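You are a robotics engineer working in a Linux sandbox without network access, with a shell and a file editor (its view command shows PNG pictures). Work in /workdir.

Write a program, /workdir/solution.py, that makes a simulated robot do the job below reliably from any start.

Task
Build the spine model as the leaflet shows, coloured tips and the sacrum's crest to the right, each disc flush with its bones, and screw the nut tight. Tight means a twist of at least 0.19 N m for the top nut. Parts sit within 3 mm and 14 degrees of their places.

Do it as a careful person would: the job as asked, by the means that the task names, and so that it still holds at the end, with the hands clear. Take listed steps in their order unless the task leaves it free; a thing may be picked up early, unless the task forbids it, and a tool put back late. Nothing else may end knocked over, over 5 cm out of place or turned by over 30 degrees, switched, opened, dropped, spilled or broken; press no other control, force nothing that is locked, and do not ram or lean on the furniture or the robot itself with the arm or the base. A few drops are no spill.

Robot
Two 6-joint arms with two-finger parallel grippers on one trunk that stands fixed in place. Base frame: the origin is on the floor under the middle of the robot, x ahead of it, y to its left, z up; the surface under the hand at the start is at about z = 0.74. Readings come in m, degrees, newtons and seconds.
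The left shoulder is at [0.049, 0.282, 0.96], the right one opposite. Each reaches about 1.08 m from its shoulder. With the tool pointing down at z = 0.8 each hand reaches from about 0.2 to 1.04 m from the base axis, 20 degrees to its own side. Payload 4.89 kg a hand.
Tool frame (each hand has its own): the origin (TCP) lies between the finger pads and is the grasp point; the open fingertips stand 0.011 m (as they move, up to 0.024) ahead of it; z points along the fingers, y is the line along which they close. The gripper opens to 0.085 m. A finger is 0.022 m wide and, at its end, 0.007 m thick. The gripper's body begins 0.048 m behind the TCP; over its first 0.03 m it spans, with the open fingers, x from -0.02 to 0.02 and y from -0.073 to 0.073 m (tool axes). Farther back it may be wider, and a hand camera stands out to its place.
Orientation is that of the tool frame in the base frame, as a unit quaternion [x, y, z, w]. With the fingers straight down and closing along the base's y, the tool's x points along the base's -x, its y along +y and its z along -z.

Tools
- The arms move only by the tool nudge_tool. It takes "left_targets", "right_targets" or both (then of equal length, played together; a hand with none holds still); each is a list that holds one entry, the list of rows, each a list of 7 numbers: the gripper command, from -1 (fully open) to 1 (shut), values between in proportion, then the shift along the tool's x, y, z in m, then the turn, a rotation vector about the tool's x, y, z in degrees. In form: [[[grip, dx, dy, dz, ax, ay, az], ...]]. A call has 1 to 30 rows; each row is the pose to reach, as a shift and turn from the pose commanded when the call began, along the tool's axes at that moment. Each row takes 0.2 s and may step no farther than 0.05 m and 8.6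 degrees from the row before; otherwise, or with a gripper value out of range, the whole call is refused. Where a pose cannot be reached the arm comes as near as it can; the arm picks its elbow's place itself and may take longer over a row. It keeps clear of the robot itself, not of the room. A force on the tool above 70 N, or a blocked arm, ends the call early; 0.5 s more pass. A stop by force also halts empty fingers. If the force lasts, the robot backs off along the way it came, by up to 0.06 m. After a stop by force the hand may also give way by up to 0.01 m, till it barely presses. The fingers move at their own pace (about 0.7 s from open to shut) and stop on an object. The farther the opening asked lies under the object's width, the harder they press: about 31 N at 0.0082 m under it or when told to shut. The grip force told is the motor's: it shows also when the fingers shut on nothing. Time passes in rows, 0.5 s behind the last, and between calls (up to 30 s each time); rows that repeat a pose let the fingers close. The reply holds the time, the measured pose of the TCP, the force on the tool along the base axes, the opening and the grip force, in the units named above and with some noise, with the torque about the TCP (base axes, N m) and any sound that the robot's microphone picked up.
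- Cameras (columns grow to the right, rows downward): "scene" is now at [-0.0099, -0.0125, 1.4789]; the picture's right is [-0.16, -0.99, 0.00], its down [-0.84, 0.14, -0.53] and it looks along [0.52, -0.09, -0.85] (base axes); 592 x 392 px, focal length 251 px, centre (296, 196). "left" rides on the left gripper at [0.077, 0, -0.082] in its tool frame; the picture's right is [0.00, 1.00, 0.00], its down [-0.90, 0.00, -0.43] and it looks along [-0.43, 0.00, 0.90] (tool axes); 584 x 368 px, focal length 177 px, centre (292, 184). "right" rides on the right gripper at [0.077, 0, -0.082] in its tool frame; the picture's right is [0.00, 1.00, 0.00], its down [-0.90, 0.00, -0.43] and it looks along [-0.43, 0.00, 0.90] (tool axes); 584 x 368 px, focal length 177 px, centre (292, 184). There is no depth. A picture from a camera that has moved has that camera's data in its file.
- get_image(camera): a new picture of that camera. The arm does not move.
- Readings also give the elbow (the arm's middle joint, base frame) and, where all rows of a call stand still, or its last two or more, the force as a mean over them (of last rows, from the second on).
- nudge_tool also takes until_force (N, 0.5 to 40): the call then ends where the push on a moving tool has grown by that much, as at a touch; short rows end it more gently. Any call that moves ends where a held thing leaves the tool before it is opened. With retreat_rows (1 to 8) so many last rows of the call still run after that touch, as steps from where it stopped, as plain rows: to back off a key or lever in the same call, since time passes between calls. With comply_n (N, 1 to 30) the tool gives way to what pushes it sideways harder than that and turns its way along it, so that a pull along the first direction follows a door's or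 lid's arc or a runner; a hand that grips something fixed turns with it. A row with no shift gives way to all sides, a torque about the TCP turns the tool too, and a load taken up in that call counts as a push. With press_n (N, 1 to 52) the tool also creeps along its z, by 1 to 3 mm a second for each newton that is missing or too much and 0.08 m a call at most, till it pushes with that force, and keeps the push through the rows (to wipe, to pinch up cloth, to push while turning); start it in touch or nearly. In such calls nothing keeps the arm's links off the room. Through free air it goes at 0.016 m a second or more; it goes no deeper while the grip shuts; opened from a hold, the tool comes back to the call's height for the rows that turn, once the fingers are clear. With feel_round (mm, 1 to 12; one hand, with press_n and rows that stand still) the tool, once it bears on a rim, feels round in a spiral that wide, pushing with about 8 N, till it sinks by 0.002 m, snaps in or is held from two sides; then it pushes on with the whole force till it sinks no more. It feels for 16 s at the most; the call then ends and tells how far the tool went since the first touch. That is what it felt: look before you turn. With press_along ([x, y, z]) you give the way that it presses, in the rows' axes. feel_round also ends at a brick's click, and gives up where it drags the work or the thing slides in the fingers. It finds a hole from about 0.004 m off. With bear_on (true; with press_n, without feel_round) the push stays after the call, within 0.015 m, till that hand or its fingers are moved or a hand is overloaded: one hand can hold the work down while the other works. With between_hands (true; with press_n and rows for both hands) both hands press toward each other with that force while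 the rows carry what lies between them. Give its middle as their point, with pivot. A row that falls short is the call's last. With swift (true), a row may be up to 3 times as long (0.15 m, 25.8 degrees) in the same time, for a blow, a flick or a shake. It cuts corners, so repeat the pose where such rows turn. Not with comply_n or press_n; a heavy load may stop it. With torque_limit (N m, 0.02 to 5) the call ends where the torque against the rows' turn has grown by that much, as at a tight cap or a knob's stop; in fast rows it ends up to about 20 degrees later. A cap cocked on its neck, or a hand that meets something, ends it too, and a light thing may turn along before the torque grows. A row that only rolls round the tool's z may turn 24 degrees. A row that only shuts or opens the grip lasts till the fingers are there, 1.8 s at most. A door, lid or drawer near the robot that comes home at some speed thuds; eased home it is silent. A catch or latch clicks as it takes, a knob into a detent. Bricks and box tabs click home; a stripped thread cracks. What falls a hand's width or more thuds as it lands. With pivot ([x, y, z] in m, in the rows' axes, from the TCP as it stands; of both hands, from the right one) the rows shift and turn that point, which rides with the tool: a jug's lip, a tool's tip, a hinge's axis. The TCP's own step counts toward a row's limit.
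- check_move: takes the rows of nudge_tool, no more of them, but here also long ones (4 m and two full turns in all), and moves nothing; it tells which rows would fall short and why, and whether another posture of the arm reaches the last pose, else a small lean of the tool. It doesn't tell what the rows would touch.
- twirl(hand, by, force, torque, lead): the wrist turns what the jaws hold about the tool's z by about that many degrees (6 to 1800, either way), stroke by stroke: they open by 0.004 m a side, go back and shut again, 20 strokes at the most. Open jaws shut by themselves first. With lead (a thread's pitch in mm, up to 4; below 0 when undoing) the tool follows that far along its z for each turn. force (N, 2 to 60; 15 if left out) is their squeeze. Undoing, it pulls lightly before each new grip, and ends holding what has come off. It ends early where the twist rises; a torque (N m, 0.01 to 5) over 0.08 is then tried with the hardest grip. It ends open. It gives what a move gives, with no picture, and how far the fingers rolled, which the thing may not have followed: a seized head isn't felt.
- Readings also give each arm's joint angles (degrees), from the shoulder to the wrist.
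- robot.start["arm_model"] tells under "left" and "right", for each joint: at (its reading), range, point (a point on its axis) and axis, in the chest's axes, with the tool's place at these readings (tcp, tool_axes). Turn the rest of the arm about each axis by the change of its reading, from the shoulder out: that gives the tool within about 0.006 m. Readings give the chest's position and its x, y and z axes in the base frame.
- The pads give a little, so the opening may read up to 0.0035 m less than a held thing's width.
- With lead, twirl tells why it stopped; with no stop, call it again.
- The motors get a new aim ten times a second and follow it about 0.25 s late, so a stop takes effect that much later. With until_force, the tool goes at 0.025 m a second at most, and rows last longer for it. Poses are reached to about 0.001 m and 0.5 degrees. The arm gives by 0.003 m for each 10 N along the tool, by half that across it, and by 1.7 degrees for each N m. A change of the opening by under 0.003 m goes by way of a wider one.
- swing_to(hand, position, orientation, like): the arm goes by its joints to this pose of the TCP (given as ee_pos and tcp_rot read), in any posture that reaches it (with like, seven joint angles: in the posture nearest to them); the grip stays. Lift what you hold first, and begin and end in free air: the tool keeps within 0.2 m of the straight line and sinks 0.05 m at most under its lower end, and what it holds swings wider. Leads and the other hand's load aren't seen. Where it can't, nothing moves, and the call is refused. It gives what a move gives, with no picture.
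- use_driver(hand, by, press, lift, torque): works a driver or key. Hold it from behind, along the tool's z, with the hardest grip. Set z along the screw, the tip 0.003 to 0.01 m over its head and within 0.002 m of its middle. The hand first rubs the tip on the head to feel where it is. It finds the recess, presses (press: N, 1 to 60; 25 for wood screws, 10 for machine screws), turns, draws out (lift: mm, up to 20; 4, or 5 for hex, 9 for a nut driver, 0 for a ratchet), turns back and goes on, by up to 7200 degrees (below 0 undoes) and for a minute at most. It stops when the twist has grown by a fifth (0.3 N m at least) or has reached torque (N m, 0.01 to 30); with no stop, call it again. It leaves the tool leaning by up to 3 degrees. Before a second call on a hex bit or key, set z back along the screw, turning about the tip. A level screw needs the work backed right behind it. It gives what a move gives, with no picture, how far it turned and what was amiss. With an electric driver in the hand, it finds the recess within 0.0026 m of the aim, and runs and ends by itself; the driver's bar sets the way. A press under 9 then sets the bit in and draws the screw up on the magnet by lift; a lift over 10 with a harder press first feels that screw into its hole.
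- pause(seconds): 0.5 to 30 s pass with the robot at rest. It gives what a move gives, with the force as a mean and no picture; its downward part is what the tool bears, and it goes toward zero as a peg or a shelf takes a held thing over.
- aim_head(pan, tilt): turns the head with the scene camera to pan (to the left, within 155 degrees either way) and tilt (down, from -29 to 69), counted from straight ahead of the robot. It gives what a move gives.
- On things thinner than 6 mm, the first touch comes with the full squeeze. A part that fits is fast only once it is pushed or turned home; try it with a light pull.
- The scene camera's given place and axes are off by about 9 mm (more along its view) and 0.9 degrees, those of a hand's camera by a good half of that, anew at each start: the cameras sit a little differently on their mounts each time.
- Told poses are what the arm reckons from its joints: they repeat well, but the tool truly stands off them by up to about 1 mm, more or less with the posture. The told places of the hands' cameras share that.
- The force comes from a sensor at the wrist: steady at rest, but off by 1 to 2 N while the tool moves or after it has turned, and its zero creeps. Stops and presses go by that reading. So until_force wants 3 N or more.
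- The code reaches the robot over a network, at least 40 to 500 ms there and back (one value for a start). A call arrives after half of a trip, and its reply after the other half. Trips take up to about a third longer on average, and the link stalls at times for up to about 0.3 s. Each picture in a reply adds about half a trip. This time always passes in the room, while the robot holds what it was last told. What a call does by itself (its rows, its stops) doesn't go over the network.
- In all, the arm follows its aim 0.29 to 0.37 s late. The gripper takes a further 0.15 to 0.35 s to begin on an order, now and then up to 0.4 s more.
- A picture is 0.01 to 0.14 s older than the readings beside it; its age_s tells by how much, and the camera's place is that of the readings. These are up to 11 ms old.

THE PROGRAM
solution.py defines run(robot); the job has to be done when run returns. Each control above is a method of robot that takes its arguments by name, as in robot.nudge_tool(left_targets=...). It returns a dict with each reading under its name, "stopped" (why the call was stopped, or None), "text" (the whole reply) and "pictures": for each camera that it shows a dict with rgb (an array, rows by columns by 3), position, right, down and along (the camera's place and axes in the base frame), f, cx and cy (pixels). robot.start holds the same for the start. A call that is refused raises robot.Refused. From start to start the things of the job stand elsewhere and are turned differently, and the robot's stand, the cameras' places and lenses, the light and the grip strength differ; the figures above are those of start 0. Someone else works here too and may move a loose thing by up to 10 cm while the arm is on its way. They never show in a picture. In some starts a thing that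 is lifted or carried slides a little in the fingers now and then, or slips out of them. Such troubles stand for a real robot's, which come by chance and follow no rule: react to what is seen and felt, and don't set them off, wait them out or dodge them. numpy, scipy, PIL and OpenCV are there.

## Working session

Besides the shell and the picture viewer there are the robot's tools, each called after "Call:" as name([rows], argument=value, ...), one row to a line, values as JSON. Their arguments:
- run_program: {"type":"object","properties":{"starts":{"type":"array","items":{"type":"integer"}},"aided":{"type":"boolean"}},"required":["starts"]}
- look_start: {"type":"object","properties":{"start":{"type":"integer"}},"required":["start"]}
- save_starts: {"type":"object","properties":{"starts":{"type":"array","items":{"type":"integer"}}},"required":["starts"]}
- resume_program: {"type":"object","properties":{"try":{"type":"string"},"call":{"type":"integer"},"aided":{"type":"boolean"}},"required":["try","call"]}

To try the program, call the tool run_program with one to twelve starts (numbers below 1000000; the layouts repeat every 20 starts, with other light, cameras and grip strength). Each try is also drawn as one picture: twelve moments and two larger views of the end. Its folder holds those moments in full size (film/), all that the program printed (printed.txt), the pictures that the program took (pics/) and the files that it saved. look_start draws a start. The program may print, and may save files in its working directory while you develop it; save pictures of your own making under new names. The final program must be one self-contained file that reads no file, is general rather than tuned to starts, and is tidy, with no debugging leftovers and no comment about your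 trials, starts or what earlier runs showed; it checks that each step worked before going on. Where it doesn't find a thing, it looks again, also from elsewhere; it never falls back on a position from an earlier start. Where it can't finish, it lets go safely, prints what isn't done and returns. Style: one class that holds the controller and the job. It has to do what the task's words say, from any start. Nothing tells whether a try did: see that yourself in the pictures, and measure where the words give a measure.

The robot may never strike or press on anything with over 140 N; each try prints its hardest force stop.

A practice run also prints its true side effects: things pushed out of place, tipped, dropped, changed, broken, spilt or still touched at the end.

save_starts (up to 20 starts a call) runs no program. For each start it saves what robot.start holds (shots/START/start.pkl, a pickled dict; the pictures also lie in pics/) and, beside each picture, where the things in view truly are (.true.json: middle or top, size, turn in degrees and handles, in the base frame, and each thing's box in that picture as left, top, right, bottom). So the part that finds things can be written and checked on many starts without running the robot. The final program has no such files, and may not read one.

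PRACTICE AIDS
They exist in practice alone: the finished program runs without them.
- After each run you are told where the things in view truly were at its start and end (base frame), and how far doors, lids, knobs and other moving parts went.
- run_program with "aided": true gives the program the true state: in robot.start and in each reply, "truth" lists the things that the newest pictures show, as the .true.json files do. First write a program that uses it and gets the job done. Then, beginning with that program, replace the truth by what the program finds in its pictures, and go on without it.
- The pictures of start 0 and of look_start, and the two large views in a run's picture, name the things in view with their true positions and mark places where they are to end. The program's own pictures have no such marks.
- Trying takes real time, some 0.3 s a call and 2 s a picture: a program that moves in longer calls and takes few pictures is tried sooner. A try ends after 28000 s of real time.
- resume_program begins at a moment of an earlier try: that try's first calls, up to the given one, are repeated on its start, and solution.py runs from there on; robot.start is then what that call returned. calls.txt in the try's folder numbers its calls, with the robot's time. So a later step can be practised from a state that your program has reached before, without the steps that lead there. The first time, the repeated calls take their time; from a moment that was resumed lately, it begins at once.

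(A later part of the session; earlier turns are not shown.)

Call:
run_program(starts=[1,3,4,5,8,9,10,11,13,14,17,18], aided=true)

```text
start 1: the program ran to its end; ended at 49 s after 27 calls; force stops 0; side effects: none; picture: runs/008_start1/film.png
truly, at the start (base frame, m): model sacrum middle [0.755, 0.11, 0.779], turned 135.0 degrees; spinal disc middle [0.495, 0.085, 0.754], turned 1.0 degrees; red-tipped vertebra middle [0.526, -0.351, 0.764], turned 1.0 degrees; spinal disc middle [0.665, -0.21, 0.754], turned -100.0 degrees; orange-tipped vertebra middle [0.764, -0.057, 0.764], turned 2.0 degrees; spinal disc middle [0.597, -0.214, 0.754], turned -179.0 degrees; yellow-tipped vertebra middle [0.75, -0.308, 0.764], turned -90.0 degrees; spinal disc middle [0.621, 0.062, 0.754], turned -74.0 degrees; green-tipped vertebra middle [0.633, 0.203, 0.764], turned 150.0 degrees; spinal disc middle [0.82, 0.218, 0.75], turned -142.0 degrees; blue-tipped vertebra middle [0.638, -0.363, 0.764], turned -167.0 degrees; top nut middle [0.743, -0.191, 0.756], turned -154.0 degrees; rod stand middle [0.615, -0.075, 0.884], turned -90.0 degrees; spine kit board middle [0.635, -0.075, 0.75], turned -90.0 degrees; kneading disc middle [0.52, -0.475, 0.751], turned -90.0 degrees; kneading disc middle [0.638, -0.475, 0.751], turned -90.0 degrees
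truly, at the end (base frame, m): model sacrum middle [0.755, 0.11, 0.779], turned 135.0 degrees; spinal disc middle [0.495, 0.085, 0.754], turned 1.0 degrees; red-tipped vertebra middle [0.526, -0.351, 0.764], turned 1.0 degrees; spinal disc middle [0.665, -0.21, 0.754], turned -100.0 degrees; orange-tipped vertebra middle [0.764, -0.057, 0.764], turned 2.0 degrees; spinal disc middle [0.597, -0.214, 0.754], turned -179.0 degrees; yellow-tipped vertebra middle [0.75, -0.308, 0.764], turned -90.0 degrees; spinal disc middle [0.621, 0.062, 0.754], turned -74.0 degrees; green-tipped vertebra middle [0.633, 0.203, 0.764], turned 150.0 degrees; spinal disc middle [0.82, 0.218, 0.75], turned -142.0 degrees; blue-tipped vertebra middle [0.638, -0.363, 0.764], turned -167.0 degrees; top nut middle [0.743, -0.191, 0.756], turned -154.0 degrees; idler gear middle [0.745, -0.46, 0.75], turned -90.0 degrees; kneading disc middle [0.638, -0.475, 0.751], turned -90.0 degrees; drive gear middle [0.75, -0.55, 0.761], turned -90.0 degrees; kneading disc middle [0.52, -0.475, 0.751], turned -90.0 degrees
': [0.033, 0.046, 0.01], 'yaw': -100.0, 'tilt': 0, 'foot_top_z': [0.749, 0.759]}, {'name': 'orange-tipped vertebra', 'centre': [0.764, -0.057, 0.764], 'size': [0.08, 0.089, 0.031], 'yaw': 2.0, 'tilt': 0, 'foot_top_z': [0.749, 0.78]}, {'name': 'spinal disc', 'centre': [0.597, -0.214, 0.754], 'size': [0.033, 0.046, 0.01], 'yaw': -179.0, 'tilt': 0, 'foot_top_z': [0.749, 0.759]}, {'name': 'yellow-tipped vertebra', 'centre': [0.75, -0.308, 0.764], 'size': [0.08, 0.097, 0.031], 'yaw': -90.0, 'tilt': 0, 'foot_top_z': [0.749, 0.78]}, {'name': 'spinal disc', 'centre': [0.621, 0.062, 0.754], 'size': [0.033, 0.046, 0.01], 'yaw': -74.0, 'tilt': 0, 'foot_top_z': [0.749, 0.759]}, {'name': 'green-tipped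 vertebra', 'centre': [0.633, 0.203, 0.764], 'size': [0.079, 0.085, 0.031], 'yaw': 150.0, 'tilt': 0, 'foot_top_z': [0.749, 0.78]}, {'name': 'spinal disc', 'centre': [0.82, 0.218, 0.75], 'size': [0.033, 0.046, 0.01], 'yaw': -142.0, 'tilt': 15, 'foot_top_z': [0.738, 0.762]}, {'name': 'blue-tipped vertebra', 'centre': [0.638, -0.363, 0.764], 'size': [0.077, 0.077, 0.031], 'yaw': -167.0, 'tilt': 0, 'foot_top_z': [0.749, 0.78]}, {'name': 'top nut', 'centre': [0.743, -0.191, 0.756], 'size': [0.026, 0.026, 0.015], 'yaw': -154.0, 'tilt': 0, 'foot_top_z': [0.749, 0.764]}, {'name': 'rod stand', 'centre': [0.615, -0.075, 0.884], 'size': [0.15, 0.11, 0.27], 'yaw': -90.0, 'tilt': 0, 'foot_top_z': [0.749, 1.019]}, {'name': 'massage knob', 'centre': [0.491, -0.57, 0.753], 'size': [0.029, 0.029, 0.027], 'yaw': 90.0, 'tilt': 0, 'foot_top_z': [0.74, 0.767]}, {'name': 'spine kit board', 'centre': [0.635, -0.075, 0.75], 'size': [0.6, 0.34, 0.021], 'yaw': -90.0, 'tilt': 0, 'foot_top_z': [0.74, 0.761]}, {'name': 'massage knob', 'centre': [0.491, -0.63, 0.753], 'size': [0.029, 0.029, 0.027], 'yaw': 90.0, 'tilt': 0, 'foot_top_z': [0.74, 0.767]}], 'pictures': {}}
travel to [-37. -14.   0. 106.  92.  90. -37.]
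   got 31.6 [-37.1, -14.0, 0.0, 105.3, 91.4, 90.3, -37.3]
travel to [ 6. 28.  0. 62. 79. 89.  6.]
   got 35.1 [6.0, 28.4, 0.0, 62.2, 78.5, 88.8, 5.9]
travel to [ 5. 45.  0. 60. 90. 89.  5.]
   got 36.9 [5.3, 45.1, 0.0, 59.7, 90.0, 88.7, 5.1]
travel to [  8.  16.   0. 108. 124.  90.   8.]
   got 38.7 [7.6, 16.3, 0.0, 107.7, 124.1, 90.1, 7.7]
travel to [ -13.    3.    0.  121.  120.   75. -104.]
   got 43.3 [-13.4, 2.5, 0.0, 120.9, 120.0, 75.2, -103.9]
travel to [-20.  30.   0.  93. 111.  62.  67.]
   got 49.1 [-19.8, 29.7, 0.0, 92.7, 111.1, 62.2, 67.3]
real 1797977059.93612 1797977108.2802887

start 3: the program ran to its end; ended at 53 s after 27 calls; force stops 0; side effects: none; picture: runs/008_start3/film.png
truly, at the start (base frame, m): model sacrum middle [0.604, 0.082, 0.779], turned -136.0 degrees; spinal disc middle [0.386, 0.125, 0.754], turned -107.0 degrees; red-tipped vertebra middle [0.342, -0.308, 0.764], turned 65.0 degrees; spinal disc middle [0.515, -0.16, 0.754], turned -100.0 degrees; orange-tipped vertebra middle [0.477, 0.251, 0.764], turned -85.0 degrees; spinal disc middle [0.412, -0.139, 0.754], turned 81.0 degrees; yellow-tipped vertebra middle [0.609, -0.266, 0.764], turned -24.0 degrees; spinal disc middle [0.465, 0.1, 0.754], turned -60.0 degrees; green-tipped vertebra middle [0.343, 0.245, 0.764], turned 25.0 degrees; spinal disc middle [0.663, 0.256, 0.751], turned -45.0 degrees; blue-tipped vertebra middle [0.49, -0.264, 0.764], turned -90.0 degrees; top nut middle [0.63, -0.106, 0.756], turned -163.0 degrees; idler gear middle [0.595, -0.41, 0.75], turned -90.0 degrees; kneading disc middle [0.488, -0.425, 0.751], turned -90.0 degrees; drive gear middle [0.6, -0.5, 0.761], turned -90.0 degrees; spine leaflet middle [0.817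, -0.064, 0.873], turned -80.0 degrees
truly, at the end (base frame, m): model sacrum middle [0.604, 0.082, 0.779], turned -136.0 degrees; spinal disc middle [0.386, 0.125, 0.754], turned -107.0 degrees; red-tipped vertebra middle [0.342, -0.308, 0.764], turned 65.0 degrees; spinal disc middle [0.515, -0.16, 0.754], turned -100.0 degrees; orange-tipped vertebra middle [0.477, 0.251, 0.764], turned -85.0 degrees; spinal disc middle [0.412, -0.139, 0.754], turned 81.0 degrees; yellow-tipped vertebra middle [0.609, -0.266, 0.764], turned -24.0 degrees; spinal disc middle [0.465, 0.1, 0.754], turned -60.0 degrees; green-tipped vertebra middle [0.343, 0.245, 0.764], turned 25.0 degrees; spinal disc middle [0.663, 0.256, 0.751], turned -45.0 degrees; blue-tipped vertebra middle [0.49, -0.264, 0.764], turned -90.0 degrees; top nut middle [0.63, -0.106, 0.756], turned -163.0 degrees; idler gear middle [0.595, -0.41, 0.75], turned -90.0 degrees; kneading disc middle [0.488, -0.425, 0.751], turned -90.0 degrees; drive gear middle [0.6, -0.5, 0.761], turned -90.0 degrees; kneading disc middle [0.37, -0.425, 0.751], turned -90.0 degrees
.046, 0.01], 'yaw': -100.0, 'tilt': 0, 'foot_top_z': [0.749, 0.759]}, {'name': 'orange-tipped vertebra', 'centre': [0.477, 0.251, 0.764], 'size': [0.08, 0.089, 0.031], 'yaw': -85.0, 'tilt': 0, 'foot_top_z': [0.749, 0.78]}, {'name': 'spinal disc', 'centre': [0.412, -0.139, 0.754], 'size': [0.033, 0.046, 0.01], 'yaw': 81.0, 'tilt': 0, 'foot_top_z': [0.749, 0.759]}, {'name': 'yellow-tipped vertebra', 'centre': [0.609, -0.266, 0.764], 'size': [0.08, 0.097, 0.031], 'yaw': -24.0, 'tilt': 0, 'foot_top_z': [0.749, 0.78]}, {'name': 'spinal disc', 'centre': [0.465, 0.1, 0.754], 'size': [0.033, 0.046, 0.01], 'yaw': -60.0, 'tilt': 0, 'foot_top_z': [0.749, 0.759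]}, {'name': 'green-tipped vertebra', 'centre': [0.343, 0.245, 0.764], 'size': [0.079, 0.085, 0.031], 'yaw': 25.0, 'tilt': 0, 'foot_top_z': [0.749, 0.78]}, {'name': 'spinal disc', 'centre': [0.663, 0.256, 0.751], 'size': [0.033, 0.046, 0.01], 'yaw': -45.0, 'tilt': 19, 'foot_top_z': [0.738, 0.765]}, {'name': 'blue-tipped vertebra', 'centre': [0.49, -0.264, 0.764], 'size': [0.077, 0.077, 0.031], 'yaw': -90.0, 'tilt': 0, 'foot_top_z': [0.749, 0.78]}, {'name': 'top nut', 'centre': [0.63, -0.106, 0.756], 'size': [0.026, 0.026, 0.015], 'yaw': -163.0, 'tilt': 0, 'foot_top_z': [0.749, 0.764]}, {'name': 'rod stand', 'centre': [0.465, -0.025, 0.884], 'size': [0.15, 0.11, 0.27], 'yaw': -90.0, 'tilt': 0, 'foot_top_z': [0.749, 1.019]}, {'name': 'machine housing', 'centre': [0.461, -0.61, 0.765], 'size': [0.22, 0.15, 0.05], 'yaw': -90.0, 'tilt': 0, 'foot_top_z': [0.74, 0.79]}, {'name': 'spine kit board', 'centre': [0.485, -0.025, 0.75], 'size': [0.6, 0.34, 0.021], 'yaw': -90.0, 'tilt': 0, 'foot_top_z': [0.74, 0.761]}, {'name': 'massage knob', 'centre': [0.341, -0.52, 0.753], 'size': [0.029, 0.029, 0.027], 'yaw': 90.0, 'tilt': 0, 'foot_top_z': [0.74, 0.767]}], 'pictures': {}}
travel to [-37. -14.   0. 106.  92.  90. -37.]
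   got 32.9 [-37.7, -14.0, 0.0, 105.6, 91.6, 89.8, -37.8]
travel to [13. 10.  0. 88. 86. 87. 13.]
   got 36.7 [12.9, 9.7, 0.0, 87.4, 85.2, 87.6, 12.7]
travel to [ 11.  27.   0.  90. 102.  87.  11.]
   got 38.8 [11.2, 27.2, 0.0, 90.0, 102.5, 87.0, 10.8]
travel to [ 18.   1.   0. 126. 127.  90.  18.]
   got 40.8 [17.5, 1.1, 0.0, 125.9, 127.3, 90.0, 17.4]
travel to [ -11.  -22.    0.  140.  115.   75. -101.]
   got 46.1 [-10.8, -21.9, 0.0, 140.2, 115.2, 75.2, -101.2]
travel to [-21.  10.   0. 121. 120.  62.  66.]
   got 52.1 [-20.9, 10.1, 0.0, 121.1, 119.8, 62.3, 66.1]
real 1797977025.0472994 1797977080.9676182

start 4: the program ran to its end; ended at 48 s after 27 calls; force stops 0; side effects: none; picture: runs/008_start4/film.png
truly, at the start (base frame, m): model sacrum middle [0.685, 0.073, 0.779], turned -166.0 degrees; spinal disc middle [0.391, 0.133, 0.754], turned -151.0 degrees; red-tipped vertebra middle [0.399, -0.235, 0.764], turned -64.0 degrees; spinal disc middle [0.555, -0.194, 0.754], turned 128.0 degrees; orange-tipped vertebra middle [0.612, 0.288, 0.764], turned -10.0 degrees; spinal disc middle [0.465, -0.11, 0.754], turned -80.0 degrees; yellow-tipped vertebra middle [0.668, -0.26, 0.764], turned 154.0 degrees; spinal disc middle [0.533, 0.15, 0.754], turned -64.0 degrees; green-tipped vertebra middle [0.417, 0.281, 0.764], turned -176.0 degrees; spinal disc middle [0.709, 0.26, 0.752], turned 178.0 degrees; blue-tipped vertebra middle [0.383, -0.054, 0.764], turned -89.0 degrees; top nut middle [0.609, -0.02, 0.756], turned -133.0 degrees; rod stand middle [0.515, 0.025, 0.884], turned -90.0 degrees; kneading disc middle [0.538, -0.375, 0.751], turned -90.0 degrees; idler gear middle [0.645, -0.36, 0.75], turned -90.0 degrees; spine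 kit board middle [0.535, 0.025, 0.75], turned -90.0 degrees
truly, at the end (base frame, m): model sacrum middle [0.685, 0.073, 0.779], turned -166.0 degrees; spinal disc middle [0.391, 0.133, 0.754], turned -151.0 degrees; red-tipped vertebra middle [0.399, -0.235, 0.764], turned -64.0 degrees; spinal disc middle [0.555, -0.194, 0.754], turned 128.0 degrees; orange-tipped vertebra middle [0.612, 0.288, 0.764], turned -10.0 degrees; spinal disc middle [0.465, -0.11, 0.754], turned -80.0 degrees; yellow-tipped vertebra middle [0.668, -0.26, 0.764], turned 154.0 degrees; spinal disc middle [0.533, 0.15, 0.754], turned -64.0 degrees; green-tipped vertebra middle [0.417, 0.281, 0.764], turned -176.0 degrees; spinal disc middle [0.709, 0.26, 0.752], turned 178.0 degrees; blue-tipped vertebra middle [0.383, -0.054, 0.764], turned -89.0 degrees; top nut middle [0.609, -0.02, 0.756], turned -133.0 degrees; idler gear middle [0.645, -0.36, 0.75], turned -90.0 degrees; kneading disc middle [0.538, -0.375, 0.751], turned -90.0 degrees; drive gear middle [0.65, -0.45, 0.761], turned -90.0 degrees; kneading disc middle [0.42, -0.375, 0.751], turned -90.0 degrees
 'size': [0.033, 0.046, 0.01], 'yaw': 128.0, 'tilt': 0, 'foot_top_z': [0.749, 0.759]}, {'name': 'orange-tipped vertebra', 'centre': [0.612, 0.288, 0.764], 'size': [0.08, 0.089, 0.031], 'yaw': -10.0, 'tilt': 0, 'foot_top_z': [0.749, 0.78]}, {'name': 'spinal disc', 'centre': [0.465, -0.11, 0.754], 'size': [0.033, 0.046, 0.01], 'yaw': -80.0, 'tilt': 0, 'foot_top_z': [0.749, 0.759]}, {'name': 'yellow-tipped vertebra', 'centre': [0.668, -0.26, 0.764], 'size': [0.08, 0.097, 0.031], 'yaw': 154.0, 'tilt': 0, 'foot_top_z': [0.749, 0.78]}, {'name': 'spinal disc', 'centre': [0.533, 0.15, 0.754], 'size': [0.033, 0.046, 0.01], 'yaw': -64.0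, 'tilt': 0, 'foot_top_z': [0.749, 0.759]}, {'name': 'green-tipped vertebra', 'centre': [0.417, 0.281, 0.764], 'size': [0.079, 0.085, 0.031], 'yaw': -176.0, 'tilt': 0, 'foot_top_z': [0.749, 0.78]}, {'name': 'spinal disc', 'centre': [0.709, 0.26, 0.752], 'size': [0.033, 0.046, 0.01], 'yaw': 178.0, 'tilt': 29, 'foot_top_z': [0.74, 0.765]}, {'name': 'blue-tipped vertebra', 'centre': [0.383, -0.054, 0.764], 'size': [0.077, 0.077, 0.031], 'yaw': -89.0, 'tilt': 0, 'foot_top_z': [0.749, 0.78]}, {'name': 'top nut', 'centre': [0.609, -0.02, 0.756], 'size': [0.026, 0.026, 0.015], 'yaw': -133.0, 'tilt': 0, 'foot_top_z': [0.749, 0.764]}, {'name': 'rod stand', 'centre': [0.515, 0.025, 0.884], 'size': [0.15, 0.11, 0.27], 'yaw': -90.0, 'tilt': 0, 'foot_top_z': [0.749, 1.019]}, {'name': 'spine kit board', 'centre': [0.535, 0.025, 0.75], 'size': [0.6, 0.34, 0.021], 'yaw': -90.0, 'tilt': 0, 'foot_top_z': [0.74, 0.761]}, {'name': 'machine housing', 'centre': [0.511, -0.56, 0.765], 'size': [0.22, 0.15, 0.05], 'yaw': -90.0, 'tilt': 0, 'foot_top_z': [0.74, 0.79]}, {'name': 'massage knob', 'centre': [0.391, -0.53, 0.753], 'size': [0.029, 0.029, 0.027], 'yaw': 90.0, 'tilt': 0, 'foot_top_z': [0.74, 0.767]}], 'pictures': {}}
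travel to [-37. -14.   0. 106.  92.  90. -37.]
   got 30.5 [-37.5, -14.1, 0.0, 105.5, 91.6, 89.9, -37.8]
travel to [15. 18.  0. 78. 84. 87. 14.]
   got 34.2 [14.6, 17.7, 0.0, 77.5, 83.6, 87.0, 14.3]
travel to [13. 34.  0. 79. 98. 87. 12.]
   got 36.0 [12.6, 34.3, 0.0, 78.6, 98.2, 86.6, 12.1]
travel to [ 19.   9.   0. 117. 126.  90.  19.]
   got 37.7 [19.3, 8.9, 0.0, 117.3, 126.5, 90.2, 19.5]
travel to [ -4. -11.   0. 134. 121.  75. -94.]
   got 42.5 [-4.2, -11.4, 0.0, 133.8, 121.2, 75.2, -94.6]
travel to [-16.  16.   0. 114. 121.  61.  72.]
   got 48.2 [-15.8, 16.4, 0.0, 114.0, 121.5, 61.1, 72.2]
real 1797977059.5006902 1797977109.1203244

start 5: the program ran to its end; ended at 50 s after 27 calls; force stops 0; side effects: none; picture: runs/008_start5/film.png
truly, at the start (base frame, m): model sacrum middle [0.612, 0.048, 0.779], turned -88.0 degrees; spinal disc middle [0.309, -0.031, 0.752], turned 56.0 degrees; red-tipped vertebra middle [0.33, -0.143, 0.764], turned -180.0 degrees; spinal disc middle [0.515, -0.21, 0.754], turned -100.0 degrees; orange-tipped vertebra middle [0.496, 0.162, 0.764], turned 174.0 degrees; spinal disc middle [0.438, -0.202, 0.754], turned 49.0 degrees; yellow-tipped vertebra middle [0.615, -0.204, 0.764], turned 100.0 degrees; spinal disc middle [0.465, 0.05, 0.754], turned -60.0 degrees; green-tipped vertebra middle [0.37, 0.16, 0.764], turned -90.0 degrees; spinal disc middle [0.632, 0.111, 0.754], turned 84.0 degrees; blue-tipped vertebra middle [0.573, -0.337, 0.764], turned 44.0 degrees; top nut middle [0.653, -0.119, 0.756], turned 145.0 degrees; idler gear middle [0.595, -0.46, 0.75], turned -90.0 degrees; drive gear middle [0.6, -0.55, 0.761], turned -90.0 degrees; kneading disc middle [0.488, -0.475, 0.751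], turned -90.0 degrees; spine leaflet middle [0.823, -0.117, 0.873], turned -85.0 degrees
truly, at the end (base frame, m): model sacrum middle [0.612, 0.048, 0.779], turned -88.0 degrees; spinal disc middle [0.309, -0.031, 0.752], turned 56.0 degrees; red-tipped vertebra middle [0.33, -0.143, 0.764], turned -180.0 degrees; spinal disc middle [0.515, -0.21, 0.754], turned -100.0 degrees; orange-tipped vertebra middle [0.496, 0.162, 0.764], turned 174.0 degrees; spinal disc middle [0.438, -0.202, 0.754], turned 49.0 degrees; yellow-tipped vertebra middle [0.615, -0.204, 0.764], turned 100.0 degrees; spinal disc middle [0.465, 0.05, 0.754], turned -60.0 degrees; green-tipped vertebra middle [0.37, 0.16, 0.764], turned -90.0 degrees; spinal disc middle [0.632, 0.111, 0.754], turned 84.0 degrees; blue-tipped vertebra middle [0.573, -0.337, 0.764], turned 44.0 degrees; top nut middle [0.653, -0.119, 0.756], turned 145.0 degrees; idler gear middle [0.595, -0.46, 0.75], turned -90.0 degrees; kneading disc middle [0.488, -0.475, 0.751], turned -90.0 degrees; drive gear middle [0.6, -0.55, 0.761], turned -90.0 degrees; kneading disc middle [0.37, -0.475, 0.751], turned -90.0 degrees
0.033, 0.046, 0.01], 'yaw': -100.0, 'tilt': 0, 'foot_top_z': [0.749, 0.759]}, {'name': 'orange-tipped vertebra', 'centre': [0.496, 0.162, 0.764], 'size': [0.08, 0.089, 0.031], 'yaw': 174.0, 'tilt': 0, 'foot_top_z': [0.749, 0.78]}, {'name': 'spinal disc', 'centre': [0.438, -0.202, 0.754], 'size': [0.033, 0.046, 0.01], 'yaw': 49.0, 'tilt': 0, 'foot_top_z': [0.749, 0.759]}, {'name': 'yellow-tipped vertebra', 'centre': [0.615, -0.204, 0.764], 'size': [0.08, 0.097, 0.031], 'yaw': 100.0, 'tilt': 0, 'foot_top_z': [0.749, 0.78]}, {'name': 'spinal disc', 'centre': [0.465, 0.05, 0.754], 'size': [0.033, 0.046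, 0.01], 'yaw': -60.0, 'tilt': 0, 'foot_top_z': [0.749, 0.759]}, {'name': 'green-tipped vertebra', 'centre': [0.37, 0.16, 0.764], 'size': [0.079, 0.085, 0.031], 'yaw': -90.0, 'tilt': 0, 'foot_top_z': [0.749, 0.78]}, {'name': 'spinal disc', 'centre': [0.632, 0.111, 0.754], 'size': [0.033, 0.046, 0.01], 'yaw': 84.0, 'tilt': 0, 'foot_top_z': [0.749, 0.759]}, {'name': 'blue-tipped vertebra', 'centre': [0.573, -0.337, 0.764], 'size': [0.077, 0.077, 0.031], 'yaw': 44.0, 'tilt': 0, 'foot_top_z': [0.749, 0.78]}, {'name': 'top nut', 'centre': [0.653, -0.119, 0.756], 'size': [0.026, 0.026, 0.015], 'yaw': 145.0, 'tilt': 0, 'foot_top_z': [0.749, 0.764]}, {'name': 'rod stand', 'centre': [0.465, -0.075, 0.884], 'size': [0.15, 0.11, 0.27], 'yaw': -90.0, 'tilt': 0, 'foot_top_z': [0.749, 1.019]}, {'name': 'spine kit board', 'centre': [0.485, -0.075, 0.75], 'size': [0.6, 0.34, 0.021], 'yaw': -90.0, 'tilt': 0, 'foot_top_z': [0.74, 0.761]}, {'name': 'machine housing', 'centre': [0.461, -0.66, 0.765], 'size': [0.22, 0.15, 0.05], 'yaw': -90.0, 'tilt': 0, 'foot_top_z': [0.74, 0.79]}, {'name': 'massage knob', 'centre': [0.341, -0.57, 0.753], 'size': [0.029, 0.029, 0.027], 'yaw': 90.0, 'tilt': 0, 'foot_top_z': [0.74, 0.767]}], 'pictures': {}}
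travel to [-37. -14.   0. 106.  92.  90. -37.]
   got 31.7 [-37.5, -14.1, 0.0, 105.6, 91.5, 89.8, -37.6]
travel to [ 7.  8.  0. 89. 85. 89.  7.]
   got 35.1 [6.9, 8.4, 0.0, 89.0, 85.6, 88.4, 7.0]
travel to [  6.  26.   0.  91. 103.  88.   6.]
   got 36.9 [6.0, 26.4, 0.0, 91.3, 102.6, 88.5, 5.8]
travel to [ 10.  -1.   0. 128. 127.  90.  10.]
   got 38.7 [9.8, -1.0, 0.0, 128.0, 127.1, 90.2, 9.8]
travel to [ -21.  -21.    0.  139.  112.   76. -111.]
   got 43.9 [-20.6, -21.0, 0.0, 138.8, 112.1, 75.9, -111.7]
travel to [-26.  13.   0. 117. 115.  63.  60.]
   got 49.6 [-26.2, 12.7, 0.0, 117.1, 115.4, 63.6, 60.3]
real 1797977058.9329689 1797977111.051976

start 8: the program ran to its end; ended at 53 s after 27 calls; force stops 0; side effects: none; picture: runs/008_start8/film.png
truly, at the start (base frame, m): model sacrum middle [0.585, 0.157, 0.779], turned -90.0 degrees; spinal disc middle [0.338, 0.125, 0.754], turned -76.0 degrees; red-tipped vertebra middle [0.358, -0.219, 0.764], turned -143.0 degrees; spinal disc middle [0.49, -0.109, 0.754], turned 129.0 degrees; orange-tipped vertebra middle [0.517, 0.327, 0.762], turned -87.0 degrees; spinal disc middle [0.415, -0.11, 0.754], turned -80.0 degrees; yellow-tipped vertebra middle [0.632, -0.238, 0.764], turned 179.0 degrees; spinal disc middle [0.446, 0.173, 0.754], turned 59.0 degrees; green-tipped vertebra middle [0.353, 0.242, 0.764], turned 78.0 degrees; spinal disc middle [0.625, 0.307, 0.754], turned 70.0 degrees; blue-tipped vertebra middle [0.517, -0.195, 0.764], turned 169.0 degrees; top nut middle [0.647, -0.086, 0.756], turned 109.0 degrees; idler gear middle [0.595, -0.36, 0.75], turned -90.0 degrees; drive gear middle [0.6, -0.45, 0.761], turned -90.0 degrees; kneading disc middle [0.488, -0.375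, 0.751], turned -90.0 degrees; spine leaflet middle [0.789, 0.05, 0.873], turned -93.0 degrees
truly, at the end (base frame, m): model sacrum middle [0.585, 0.157, 0.779], turned -90.0 degrees; spinal disc middle [0.338, 0.125, 0.754], turned -76.0 degrees; red-tipped vertebra middle [0.358, -0.219, 0.764], turned -143.0 degrees; spinal disc middle [0.49, -0.109, 0.754], turned 129.0 degrees; orange-tipped vertebra middle [0.517, 0.327, 0.762], turned -87.0 degrees; spinal disc middle [0.415, -0.11, 0.754], turned -80.0 degrees; yellow-tipped vertebra middle [0.632, -0.238, 0.764], turned 179.0 degrees; spinal disc middle [0.446, 0.173, 0.754], turned 59.0 degrees; green-tipped vertebra middle [0.353, 0.242, 0.764], turned 78.0 degrees; spinal disc middle [0.625, 0.307, 0.754], turned 70.0 degrees; blue-tipped vertebra middle [0.517, -0.195, 0.764], turned 169.0 degrees; top nut middle [0.647, -0.086, 0.756], turned 109.0 degrees; idler gear middle [0.595, -0.36, 0.75], turned -90.0 degrees; kneading disc middle [0.488, -0.375, 0.751], turned -90.0 degrees; drive gear middle [0.6, -0.45, 0.761], turned -90.0 degrees; kneading disc middle [0.37, -0.375, 0.751], turned -90.0 degrees
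: [0.033, 0.046, 0.01], 'yaw': 129.0, 'tilt': 0, 'foot_top_z': [0.749, 0.759]}, {'name': 'orange-tipped vertebra', 'centre': [0.517, 0.327, 0.762], 'size': [0.08, 0.089, 0.031], 'yaw': -87.0, 'tilt': 9, 'foot_top_z': [0.74, 0.783]}, {'name': 'spinal disc', 'centre': [0.415, -0.11, 0.754], 'size': [0.033, 0.046, 0.01], 'yaw': -80.0, 'tilt': 0, 'foot_top_z': [0.749, 0.759]}, {'name': 'yellow-tipped vertebra', 'centre': [0.632, -0.238, 0.764], 'size': [0.08, 0.097, 0.031], 'yaw': 179.0, 'tilt': 0, 'foot_top_z': [0.749, 0.78]}, {'name': 'spinal disc', 'centre': [0.446, 0.173, 0.754], 'size': [0.033, 0.046, 0.01], 'yaw': 59.0, 'tilt': 0, 'foot_top_z': [0.749, 0.759]}, {'name': 'green-tipped vertebra', 'centre': [0.353, 0.242, 0.764], 'size': [0.079, 0.085, 0.031], 'yaw': 78.0, 'tilt': 0, 'foot_top_z': [0.749, 0.78]}, {'name': 'spinal disc', 'centre': [0.625, 0.307, 0.754], 'size': [0.033, 0.046, 0.01], 'yaw': 70.0, 'tilt': 0, 'foot_top_z': [0.749, 0.759]}, {'name': 'blue-tipped vertebra', 'centre': [0.517, -0.195, 0.764], 'size': [0.077, 0.077, 0.031], 'yaw': 169.0, 'tilt': 0, 'foot_top_z': [0.749, 0.78]}, {'name': 'top nut', 'centre': [0.647, -0.086, 0.756], 'size': [0.026, 0.026, 0.015], 'yaw': 109.0, 'tilt': 0, 'foot_top_z': [0.749, 0.764]}, {'name': 'rod stand', 'centre': [0.465, 0.025, 0.884], 'size': [0.15, 0.11, 0.27], 'yaw': -90.0, 'tilt': 0, 'foot_top_z': [0.749, 1.019]}, {'name': 'machine housing', 'centre': [0.461, -0.56, 0.765], 'size': [0.22, 0.15, 0.05], 'yaw': -90.0, 'tilt': 0, 'foot_top_z': [0.74, 0.79]}, {'name': 'spine kit board', 'centre': [0.485, 0.025, 0.75], 'size': [0.6, 0.34, 0.021], 'yaw': -90.0, 'tilt': 0, 'foot_top_z': [0.74, 0.761]}, {'name': 'spine leaflet', 'centre': [0.789, 0.05, 0.873], 'size': [0.42, 0.193, 0.265], 'yaw': -93.0, 'tilt': 0, 'foot_top_z':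 [0.74, 1.005]}], 'pictures': {}}
travel to [-37. -14.   0. 106.  92.  90. -37.]
   got 32.4 [-37.4, -14.1, 0.0, 105.7, 91.6, 90.0, -37.6]
travel to [16. 15.  0. 81. 84. 87. 16.]
   got 36.4 [16.2, 15.2, 0.0, 80.7, 84.4, 86.9, 16.0]
travel to [ 14.  32.   0.  82. 100.  86.  14.]
   got 38.4 [14.1, 32.0, 0.0, 82.4, 100.0, 86.3, 13.6]
travel to [ 21.   7.   0. 119. 126.  90.  21.]
   got 40.8 [21.2, 7.0, 0.0, 119.3, 126.4, 89.8, 21.1]
travel to [ -3. -15.   0. 137. 121.  75. -93.]
   got 45.9 [-2.8, -15.2, 0.0, 136.6, 120.7, 75.1, -92.8]
travel to [-15.  13.   0. 118. 123.  61.  72.]
   got 52.0 [-15.4, 13.5, 0.0, 117.8, 122.6, 61.3, 72.5]
real 1797977026.1594148 1797977078.8172271

start 9: the program ran to its end; ended at 51 s after 27 calls; force stops 0; side effects: none; picture: runs/008_start9/film.png
truly, at the start (base frame, m): model sacrum middle [0.612, 0.014, 0.779], turned 100.0 degrees; spinal disc middle [0.349, -0.048, 0.754], turned 48.0 degrees; red-tipped vertebra middle [0.362, -0.38, 0.764], turned 102.0 degrees; spinal disc middle [0.484, -0.265, 0.754], turned 151.0 degrees; orange-tipped vertebra middle [0.497, 0.177, 0.764], turned 25.0 degrees; spinal disc middle [0.415, -0.26, 0.754], turned -80.0 degrees; yellow-tipped vertebra middle [0.6, -0.358, 0.764], turned -90.0 degrees; spinal disc middle [0.465, 0.0, 0.754], turned -60.0 degrees; green-tipped vertebra middle [0.345, 0.17, 0.767], turned -117.0 degrees; spinal disc middle [0.597, 0.19, 0.75], turned -73.0 degrees; blue-tipped vertebra middle [0.49, -0.364, 0.764], turned -90.0 degrees; top nut middle [0.584, -0.211, 0.756], turned 46.0 degrees; idler gear middle [0.595, -0.51, 0.75], turned -90.0 degrees; spine leaflet middle [0.804, -0.161, 0.873], turned -93.0 degrees;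 rod stand middle [0.465, -0.125, 0.884], turned -90.0 degrees; kneading disc middle [0.488, -0.525, 0.751], turned -90.0 degrees
truly, at the end (base frame, m): model sacrum middle [0.612, 0.014, 0.779], turned 100.0 degrees; spinal disc middle [0.349, -0.048, 0.754], turned 48.0 degrees; red-tipped vertebra middle [0.362, -0.38, 0.764], turned 102.0 degrees; spinal disc middle [0.484, -0.265, 0.754], turned 151.0 degrees; orange-tipped vertebra middle [0.497, 0.177, 0.764], turned 25.0 degrees; spinal disc middle [0.415, -0.26, 0.754], turned -80.0 degrees; yellow-tipped vertebra middle [0.6, -0.358, 0.764], turned -90.0 degrees; spinal disc middle [0.465, 0.0, 0.754], turned -60.0 degrees; green-tipped vertebra middle [0.345, 0.17, 0.767], turned -117.0 degrees; spinal disc middle [0.597, 0.19, 0.75], turned -73.0 degrees; blue-tipped vertebra middle [0.49, -0.364, 0.764], turned -90.0 degrees; top nut middle [0.584, -0.211, 0.756], turned 46.0 degrees; idler gear middle [0.595, -0.51, 0.75], turned -90.0 degrees; kneading disc middle [0.488, -0.525, 0.751], turned -90.0 degrees; drive gear middle [0.6, -0.6, 0.761], turned -90.0 degrees; kneading disc middle [0.37, -0.525, 0.751], turned -90.0 degrees
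46, 0.01], 'yaw': 151.0, 'tilt': 0, 'foot_top_z': [0.749, 0.759]}, {'name': 'orange-tipped vertebra', 'centre': [0.497, 0.177, 0.764], 'size': [0.08, 0.089, 0.031], 'yaw': 25.0, 'tilt': 0, 'foot_top_z': [0.749, 0.78]}, {'name': 'spinal disc', 'centre': [0.415, -0.26, 0.754], 'size': [0.033, 0.046, 0.01], 'yaw': -80.0, 'tilt': 0, 'foot_top_z': [0.749, 0.759]}, {'name': 'yellow-tipped vertebra', 'centre': [0.6, -0.358, 0.764], 'size': [0.08, 0.097, 0.031], 'yaw': -90.0, 'tilt': 0, 'foot_top_z': [0.749, 0.78]}, {'name': 'spinal disc', 'centre': [0.465, 0.0, 0.754], 'size': [0.033, 0.046, 0.01], 'yaw': -60.0, 'tilt': 0, 'foot_top_z': [0.749, 0.759]}, {'name': 'green-tipped vertebra', 'centre': [0.345, 0.17, 0.767], 'size': [0.079, 0.085, 0.031], 'yaw': -117.0, 'tilt': 19, 'foot_top_z': [0.735, 0.799]}, {'name': 'spinal disc', 'centre': [0.597, 0.19, 0.75], 'size': [0.033, 0.046, 0.01], 'yaw': -73.0, 'tilt': 17, 'foot_top_z': [0.739, 0.761]}, {'name': 'blue-tipped vertebra', 'centre': [0.49, -0.364, 0.764], 'size': [0.077, 0.077, 0.031], 'yaw': -90.0, 'tilt': 0, 'foot_top_z': [0.749, 0.78]}, {'name': 'top nut', 'centre': [0.584, -0.211, 0.756], 'size': [0.026, 0.026, 0.015], 'yaw': 46.0, 'tilt': 0, 'foot_top_z': [0.749, 0.764]}, {'name': 'rod stand', 'centre': [0.465, -0.125, 0.884], 'size': [0.15, 0.11, 0.27], 'yaw': -90.0, 'tilt': 0, 'foot_top_z': [0.749, 1.019]}, {'name': 'spine kit board', 'centre': [0.485, -0.125, 0.75], 'size': [0.6, 0.34, 0.021], 'yaw': -90.0, 'tilt': 0, 'foot_top_z': [0.74, 0.761]}, {'name': 'kneading disc', 'centre': [0.488, -0.525, 0.751], 'size': [0.086, 0.086, 0.022], 'yaw': -90.0, 'tilt': 0, 'foot_top_z': [0.74, 0.762]}, {'name': 'kneading disc', 'centre': [0.37, -0.525, 0.751], 'size': [0.086, 0.086, 0.022], 'yaw': -90.0, 'tilt': 0, 'foot_top_z':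 [0.74, 0.762]}], 'pictures': {}}
travel to [-37. -14.   0. 106.  92.  90. -37.]
   got 32.6 [-37.4, -13.9, 0.0, 105.4, 91.5, 90.1, -37.2]
travel to [-0.  8.  0. 89. 85. 90. -0.]
   got 35.6 [-0.4, 8.3, 0.0, 89.1, 85.4, 90.1, -0.5]
travel to [ -0.  27.   0.  91. 102.  90.  -0.]
   got 37.6 [-0.5, 26.6, 0.0, 90.8, 102.4, 90.0, -0.5]
travel to [ -1.  -2.   0. 129. 127.  90.  -1.]
   got 39.5 [-0.5, -2.4, 0.0, 129.3, 127.0, 90.0, -0.5]
travel to [ -31.  -17.    0.  136.  111.   77. -122.]
   got 44.8 [-30.9, -17.5, 0.0, 136.2, 111.0, 77.1, -121.6]
travel to [-32.  17.   0. 111. 110.  65.  54.]
   got 50.8 [-32.0, 16.6, 0.0, 110.8, 110.7, 65.1, 54.6]
real 1797977026.0907545 1797977081.3874328

start 10: the program ran to its end; ended at 52 s after 27 calls; force stops 0; side effects: none; picture: runs/008_start10/film.png
truly, at the start (base frame, m): model sacrum middle [0.547, -0.037, 0.779], turned 66.0 degrees; spinal disc middle [0.277, -0.022, 0.754], turned -56.0 degrees; red-tipped vertebra middle [0.329, -0.389, 0.764], turned -19.0 degrees; spinal disc middle [0.45, -0.282, 0.754], turned 170.0 degrees; orange-tipped vertebra middle [0.435, 0.111, 0.764], turned -90.0 degrees; spinal disc middle [0.365, -0.26, 0.754], turned -80.0 degrees; yellow-tipped vertebra middle [0.55, -0.358, 0.764], turned -90.0 degrees; spinal disc middle [0.383, 0.014, 0.754], turned 133.0 degrees; green-tipped vertebra middle [0.282, 0.091, 0.764], turned -123.0 degrees; spinal disc middle [0.534, 0.177, 0.753], turned 136.0 degrees; blue-tipped vertebra middle [0.44, -0.364, 0.764], turned -90.0 degrees; top nut middle [0.56, -0.237, 0.756], turned 147.0 degrees; idler gear middle [0.545, -0.51, 0.75], turned -90.0 degrees; drive gear middle [0.55, -0.6, 0.761], turned -90.0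 degrees; kneading disc middle [0.438, -0.525, 0.751], turned -90.0 degrees; machine leaflet middle [0.719, -0.71, 0.873], turned -90.0 degrees
truly, at the end (base frame, m): model sacrum middle [0.547, -0.037, 0.779], turned 66.0 degrees; spinal disc middle [0.277, -0.022, 0.754], turned -56.0 degrees; red-tipped vertebra middle [0.329, -0.389, 0.764], turned -19.0 degrees; spinal disc middle [0.45, -0.282, 0.754], turned 170.0 degrees; orange-tipped vertebra middle [0.435, 0.111, 0.764], turned -90.0 degrees; spinal disc middle [0.365, -0.26, 0.754], turned -80.0 degrees; yellow-tipped vertebra middle [0.55, -0.358, 0.764], turned -90.0 degrees; spinal disc middle [0.383, 0.014, 0.754], turned 133.0 degrees; green-tipped vertebra middle [0.282, 0.091, 0.764], turned -123.0 degrees; spinal disc middle [0.534, 0.177, 0.753], turned 136.0 degrees; blue-tipped vertebra middle [0.44, -0.364, 0.764], turned -90.0 degrees; top nut middle [0.56, -0.237, 0.756], turned 147.0 degrees; idler gear middle [0.545, -0.51, 0.75], turned -90.0 degrees; kneading disc middle [0.438, -0.525, 0.751], turned -90.0 degrees; drive gear middle [0.55, -0.6, 0.761], turned -90.0 degrees; kneading disc middle [0.32, -0.525, 0.751], turned -90.0 degrees
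 0.046, 0.01], 'yaw': 170.0, 'tilt': 0, 'foot_top_z': [0.749, 0.759]}, {'name': 'orange-tipped vertebra', 'centre': [0.435, 0.111, 0.764], 'size': [0.08, 0.089, 0.031], 'yaw': -90.0, 'tilt': 0, 'foot_top_z': [0.749, 0.78]}, {'name': 'spinal disc', 'centre': [0.365, -0.26, 0.754], 'size': [0.033, 0.046, 0.01], 'yaw': -80.0, 'tilt': 0, 'foot_top_z': [0.749, 0.759]}, {'name': 'yellow-tipped vertebra', 'centre': [0.55, -0.358, 0.764], 'size': [0.08, 0.097, 0.031], 'yaw': -90.0, 'tilt': 0, 'foot_top_z': [0.749, 0.78]}, {'name': 'spinal disc', 'centre': [0.383, 0.014, 0.754], 'size': [0.033, 0.046, 0.01], 'yaw': 133.0, 'tilt': 0, 'foot_top_z': [0.749, 0.759]}, {'name': 'green-tipped vertebra', 'centre': [0.282, 0.091, 0.764], 'size': [0.079, 0.085, 0.031], 'yaw': -123.0, 'tilt': 0, 'foot_top_z': [0.749, 0.78]}, {'name': 'spinal disc', 'centre': [0.534, 0.177, 0.753], 'size': [0.033, 0.046, 0.01], 'yaw': 136.0, 'tilt': 26, 'foot_top_z': [0.737, 0.77]}, {'name': 'blue-tipped vertebra', 'centre': [0.44, -0.364, 0.764], 'size': [0.077, 0.077, 0.031], 'yaw': -90.0, 'tilt': 0, 'foot_top_z': [0.749, 0.78]}, {'name': 'top nut', 'centre': [0.56, -0.237, 0.756], 'size': [0.026, 0.026, 0.015], 'yaw': 147.0, 'tilt': 0, 'foot_top_z': [0.749, 0.764]}, {'name': 'rod stand', 'centre': [0.415, -0.125, 0.884], 'size': [0.15, 0.11, 0.27], 'yaw': -90.0, 'tilt': 0, 'foot_top_z': [0.749, 1.019]}, {'name': 'spine kit board', 'centre': [0.435, -0.125, 0.75], 'size': [0.6, 0.34, 0.021], 'yaw': -90.0, 'tilt': 0, 'foot_top_z': [0.74, 0.761]}, {'name': 'kneading disc', 'centre': [0.438, -0.525, 0.751], 'size': [0.086, 0.086, 0.022], 'yaw': -90.0, 'tilt': 0, 'foot_top_z': [0.74, 0.762]}, {'name': 'idler gear', 'centre': [0.545, -0.51, 0.75], 'size': [0.034, 0.034, 0.021], 'yaw': -90.0, 'tilt': 0, 'foot_top_z':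 [0.74, 0.761]}], 'pictures': {}}
travel to [-37. -14.   0. 106.  92.  90. -37.]
   got 33.0 [-37.2, -14.0, 0.0, 105.4, 91.5, 90.2, -37.2]
travel to [ 2. -0.  0. 98. 86. 89.  2.]
   got 36.2 [2.5, -0.2, 0.0, 98.2, 86.0, 89.6, 2.3]
travel to [  2.  19.   0. 102. 106.  89.   2.]
   got 38.1 [2.0, 19.0, 0.0, 102.0, 105.9, 89.3, 1.9]
travel to [  4. -11.   0. 137. 126.  90.   4.]
   got 40.2 [3.8, -11.0, 0.0, 136.8, 125.8, 90.0, 3.9]
travel to [ -34.  -33.    0.  144.  102.   78. -125.]
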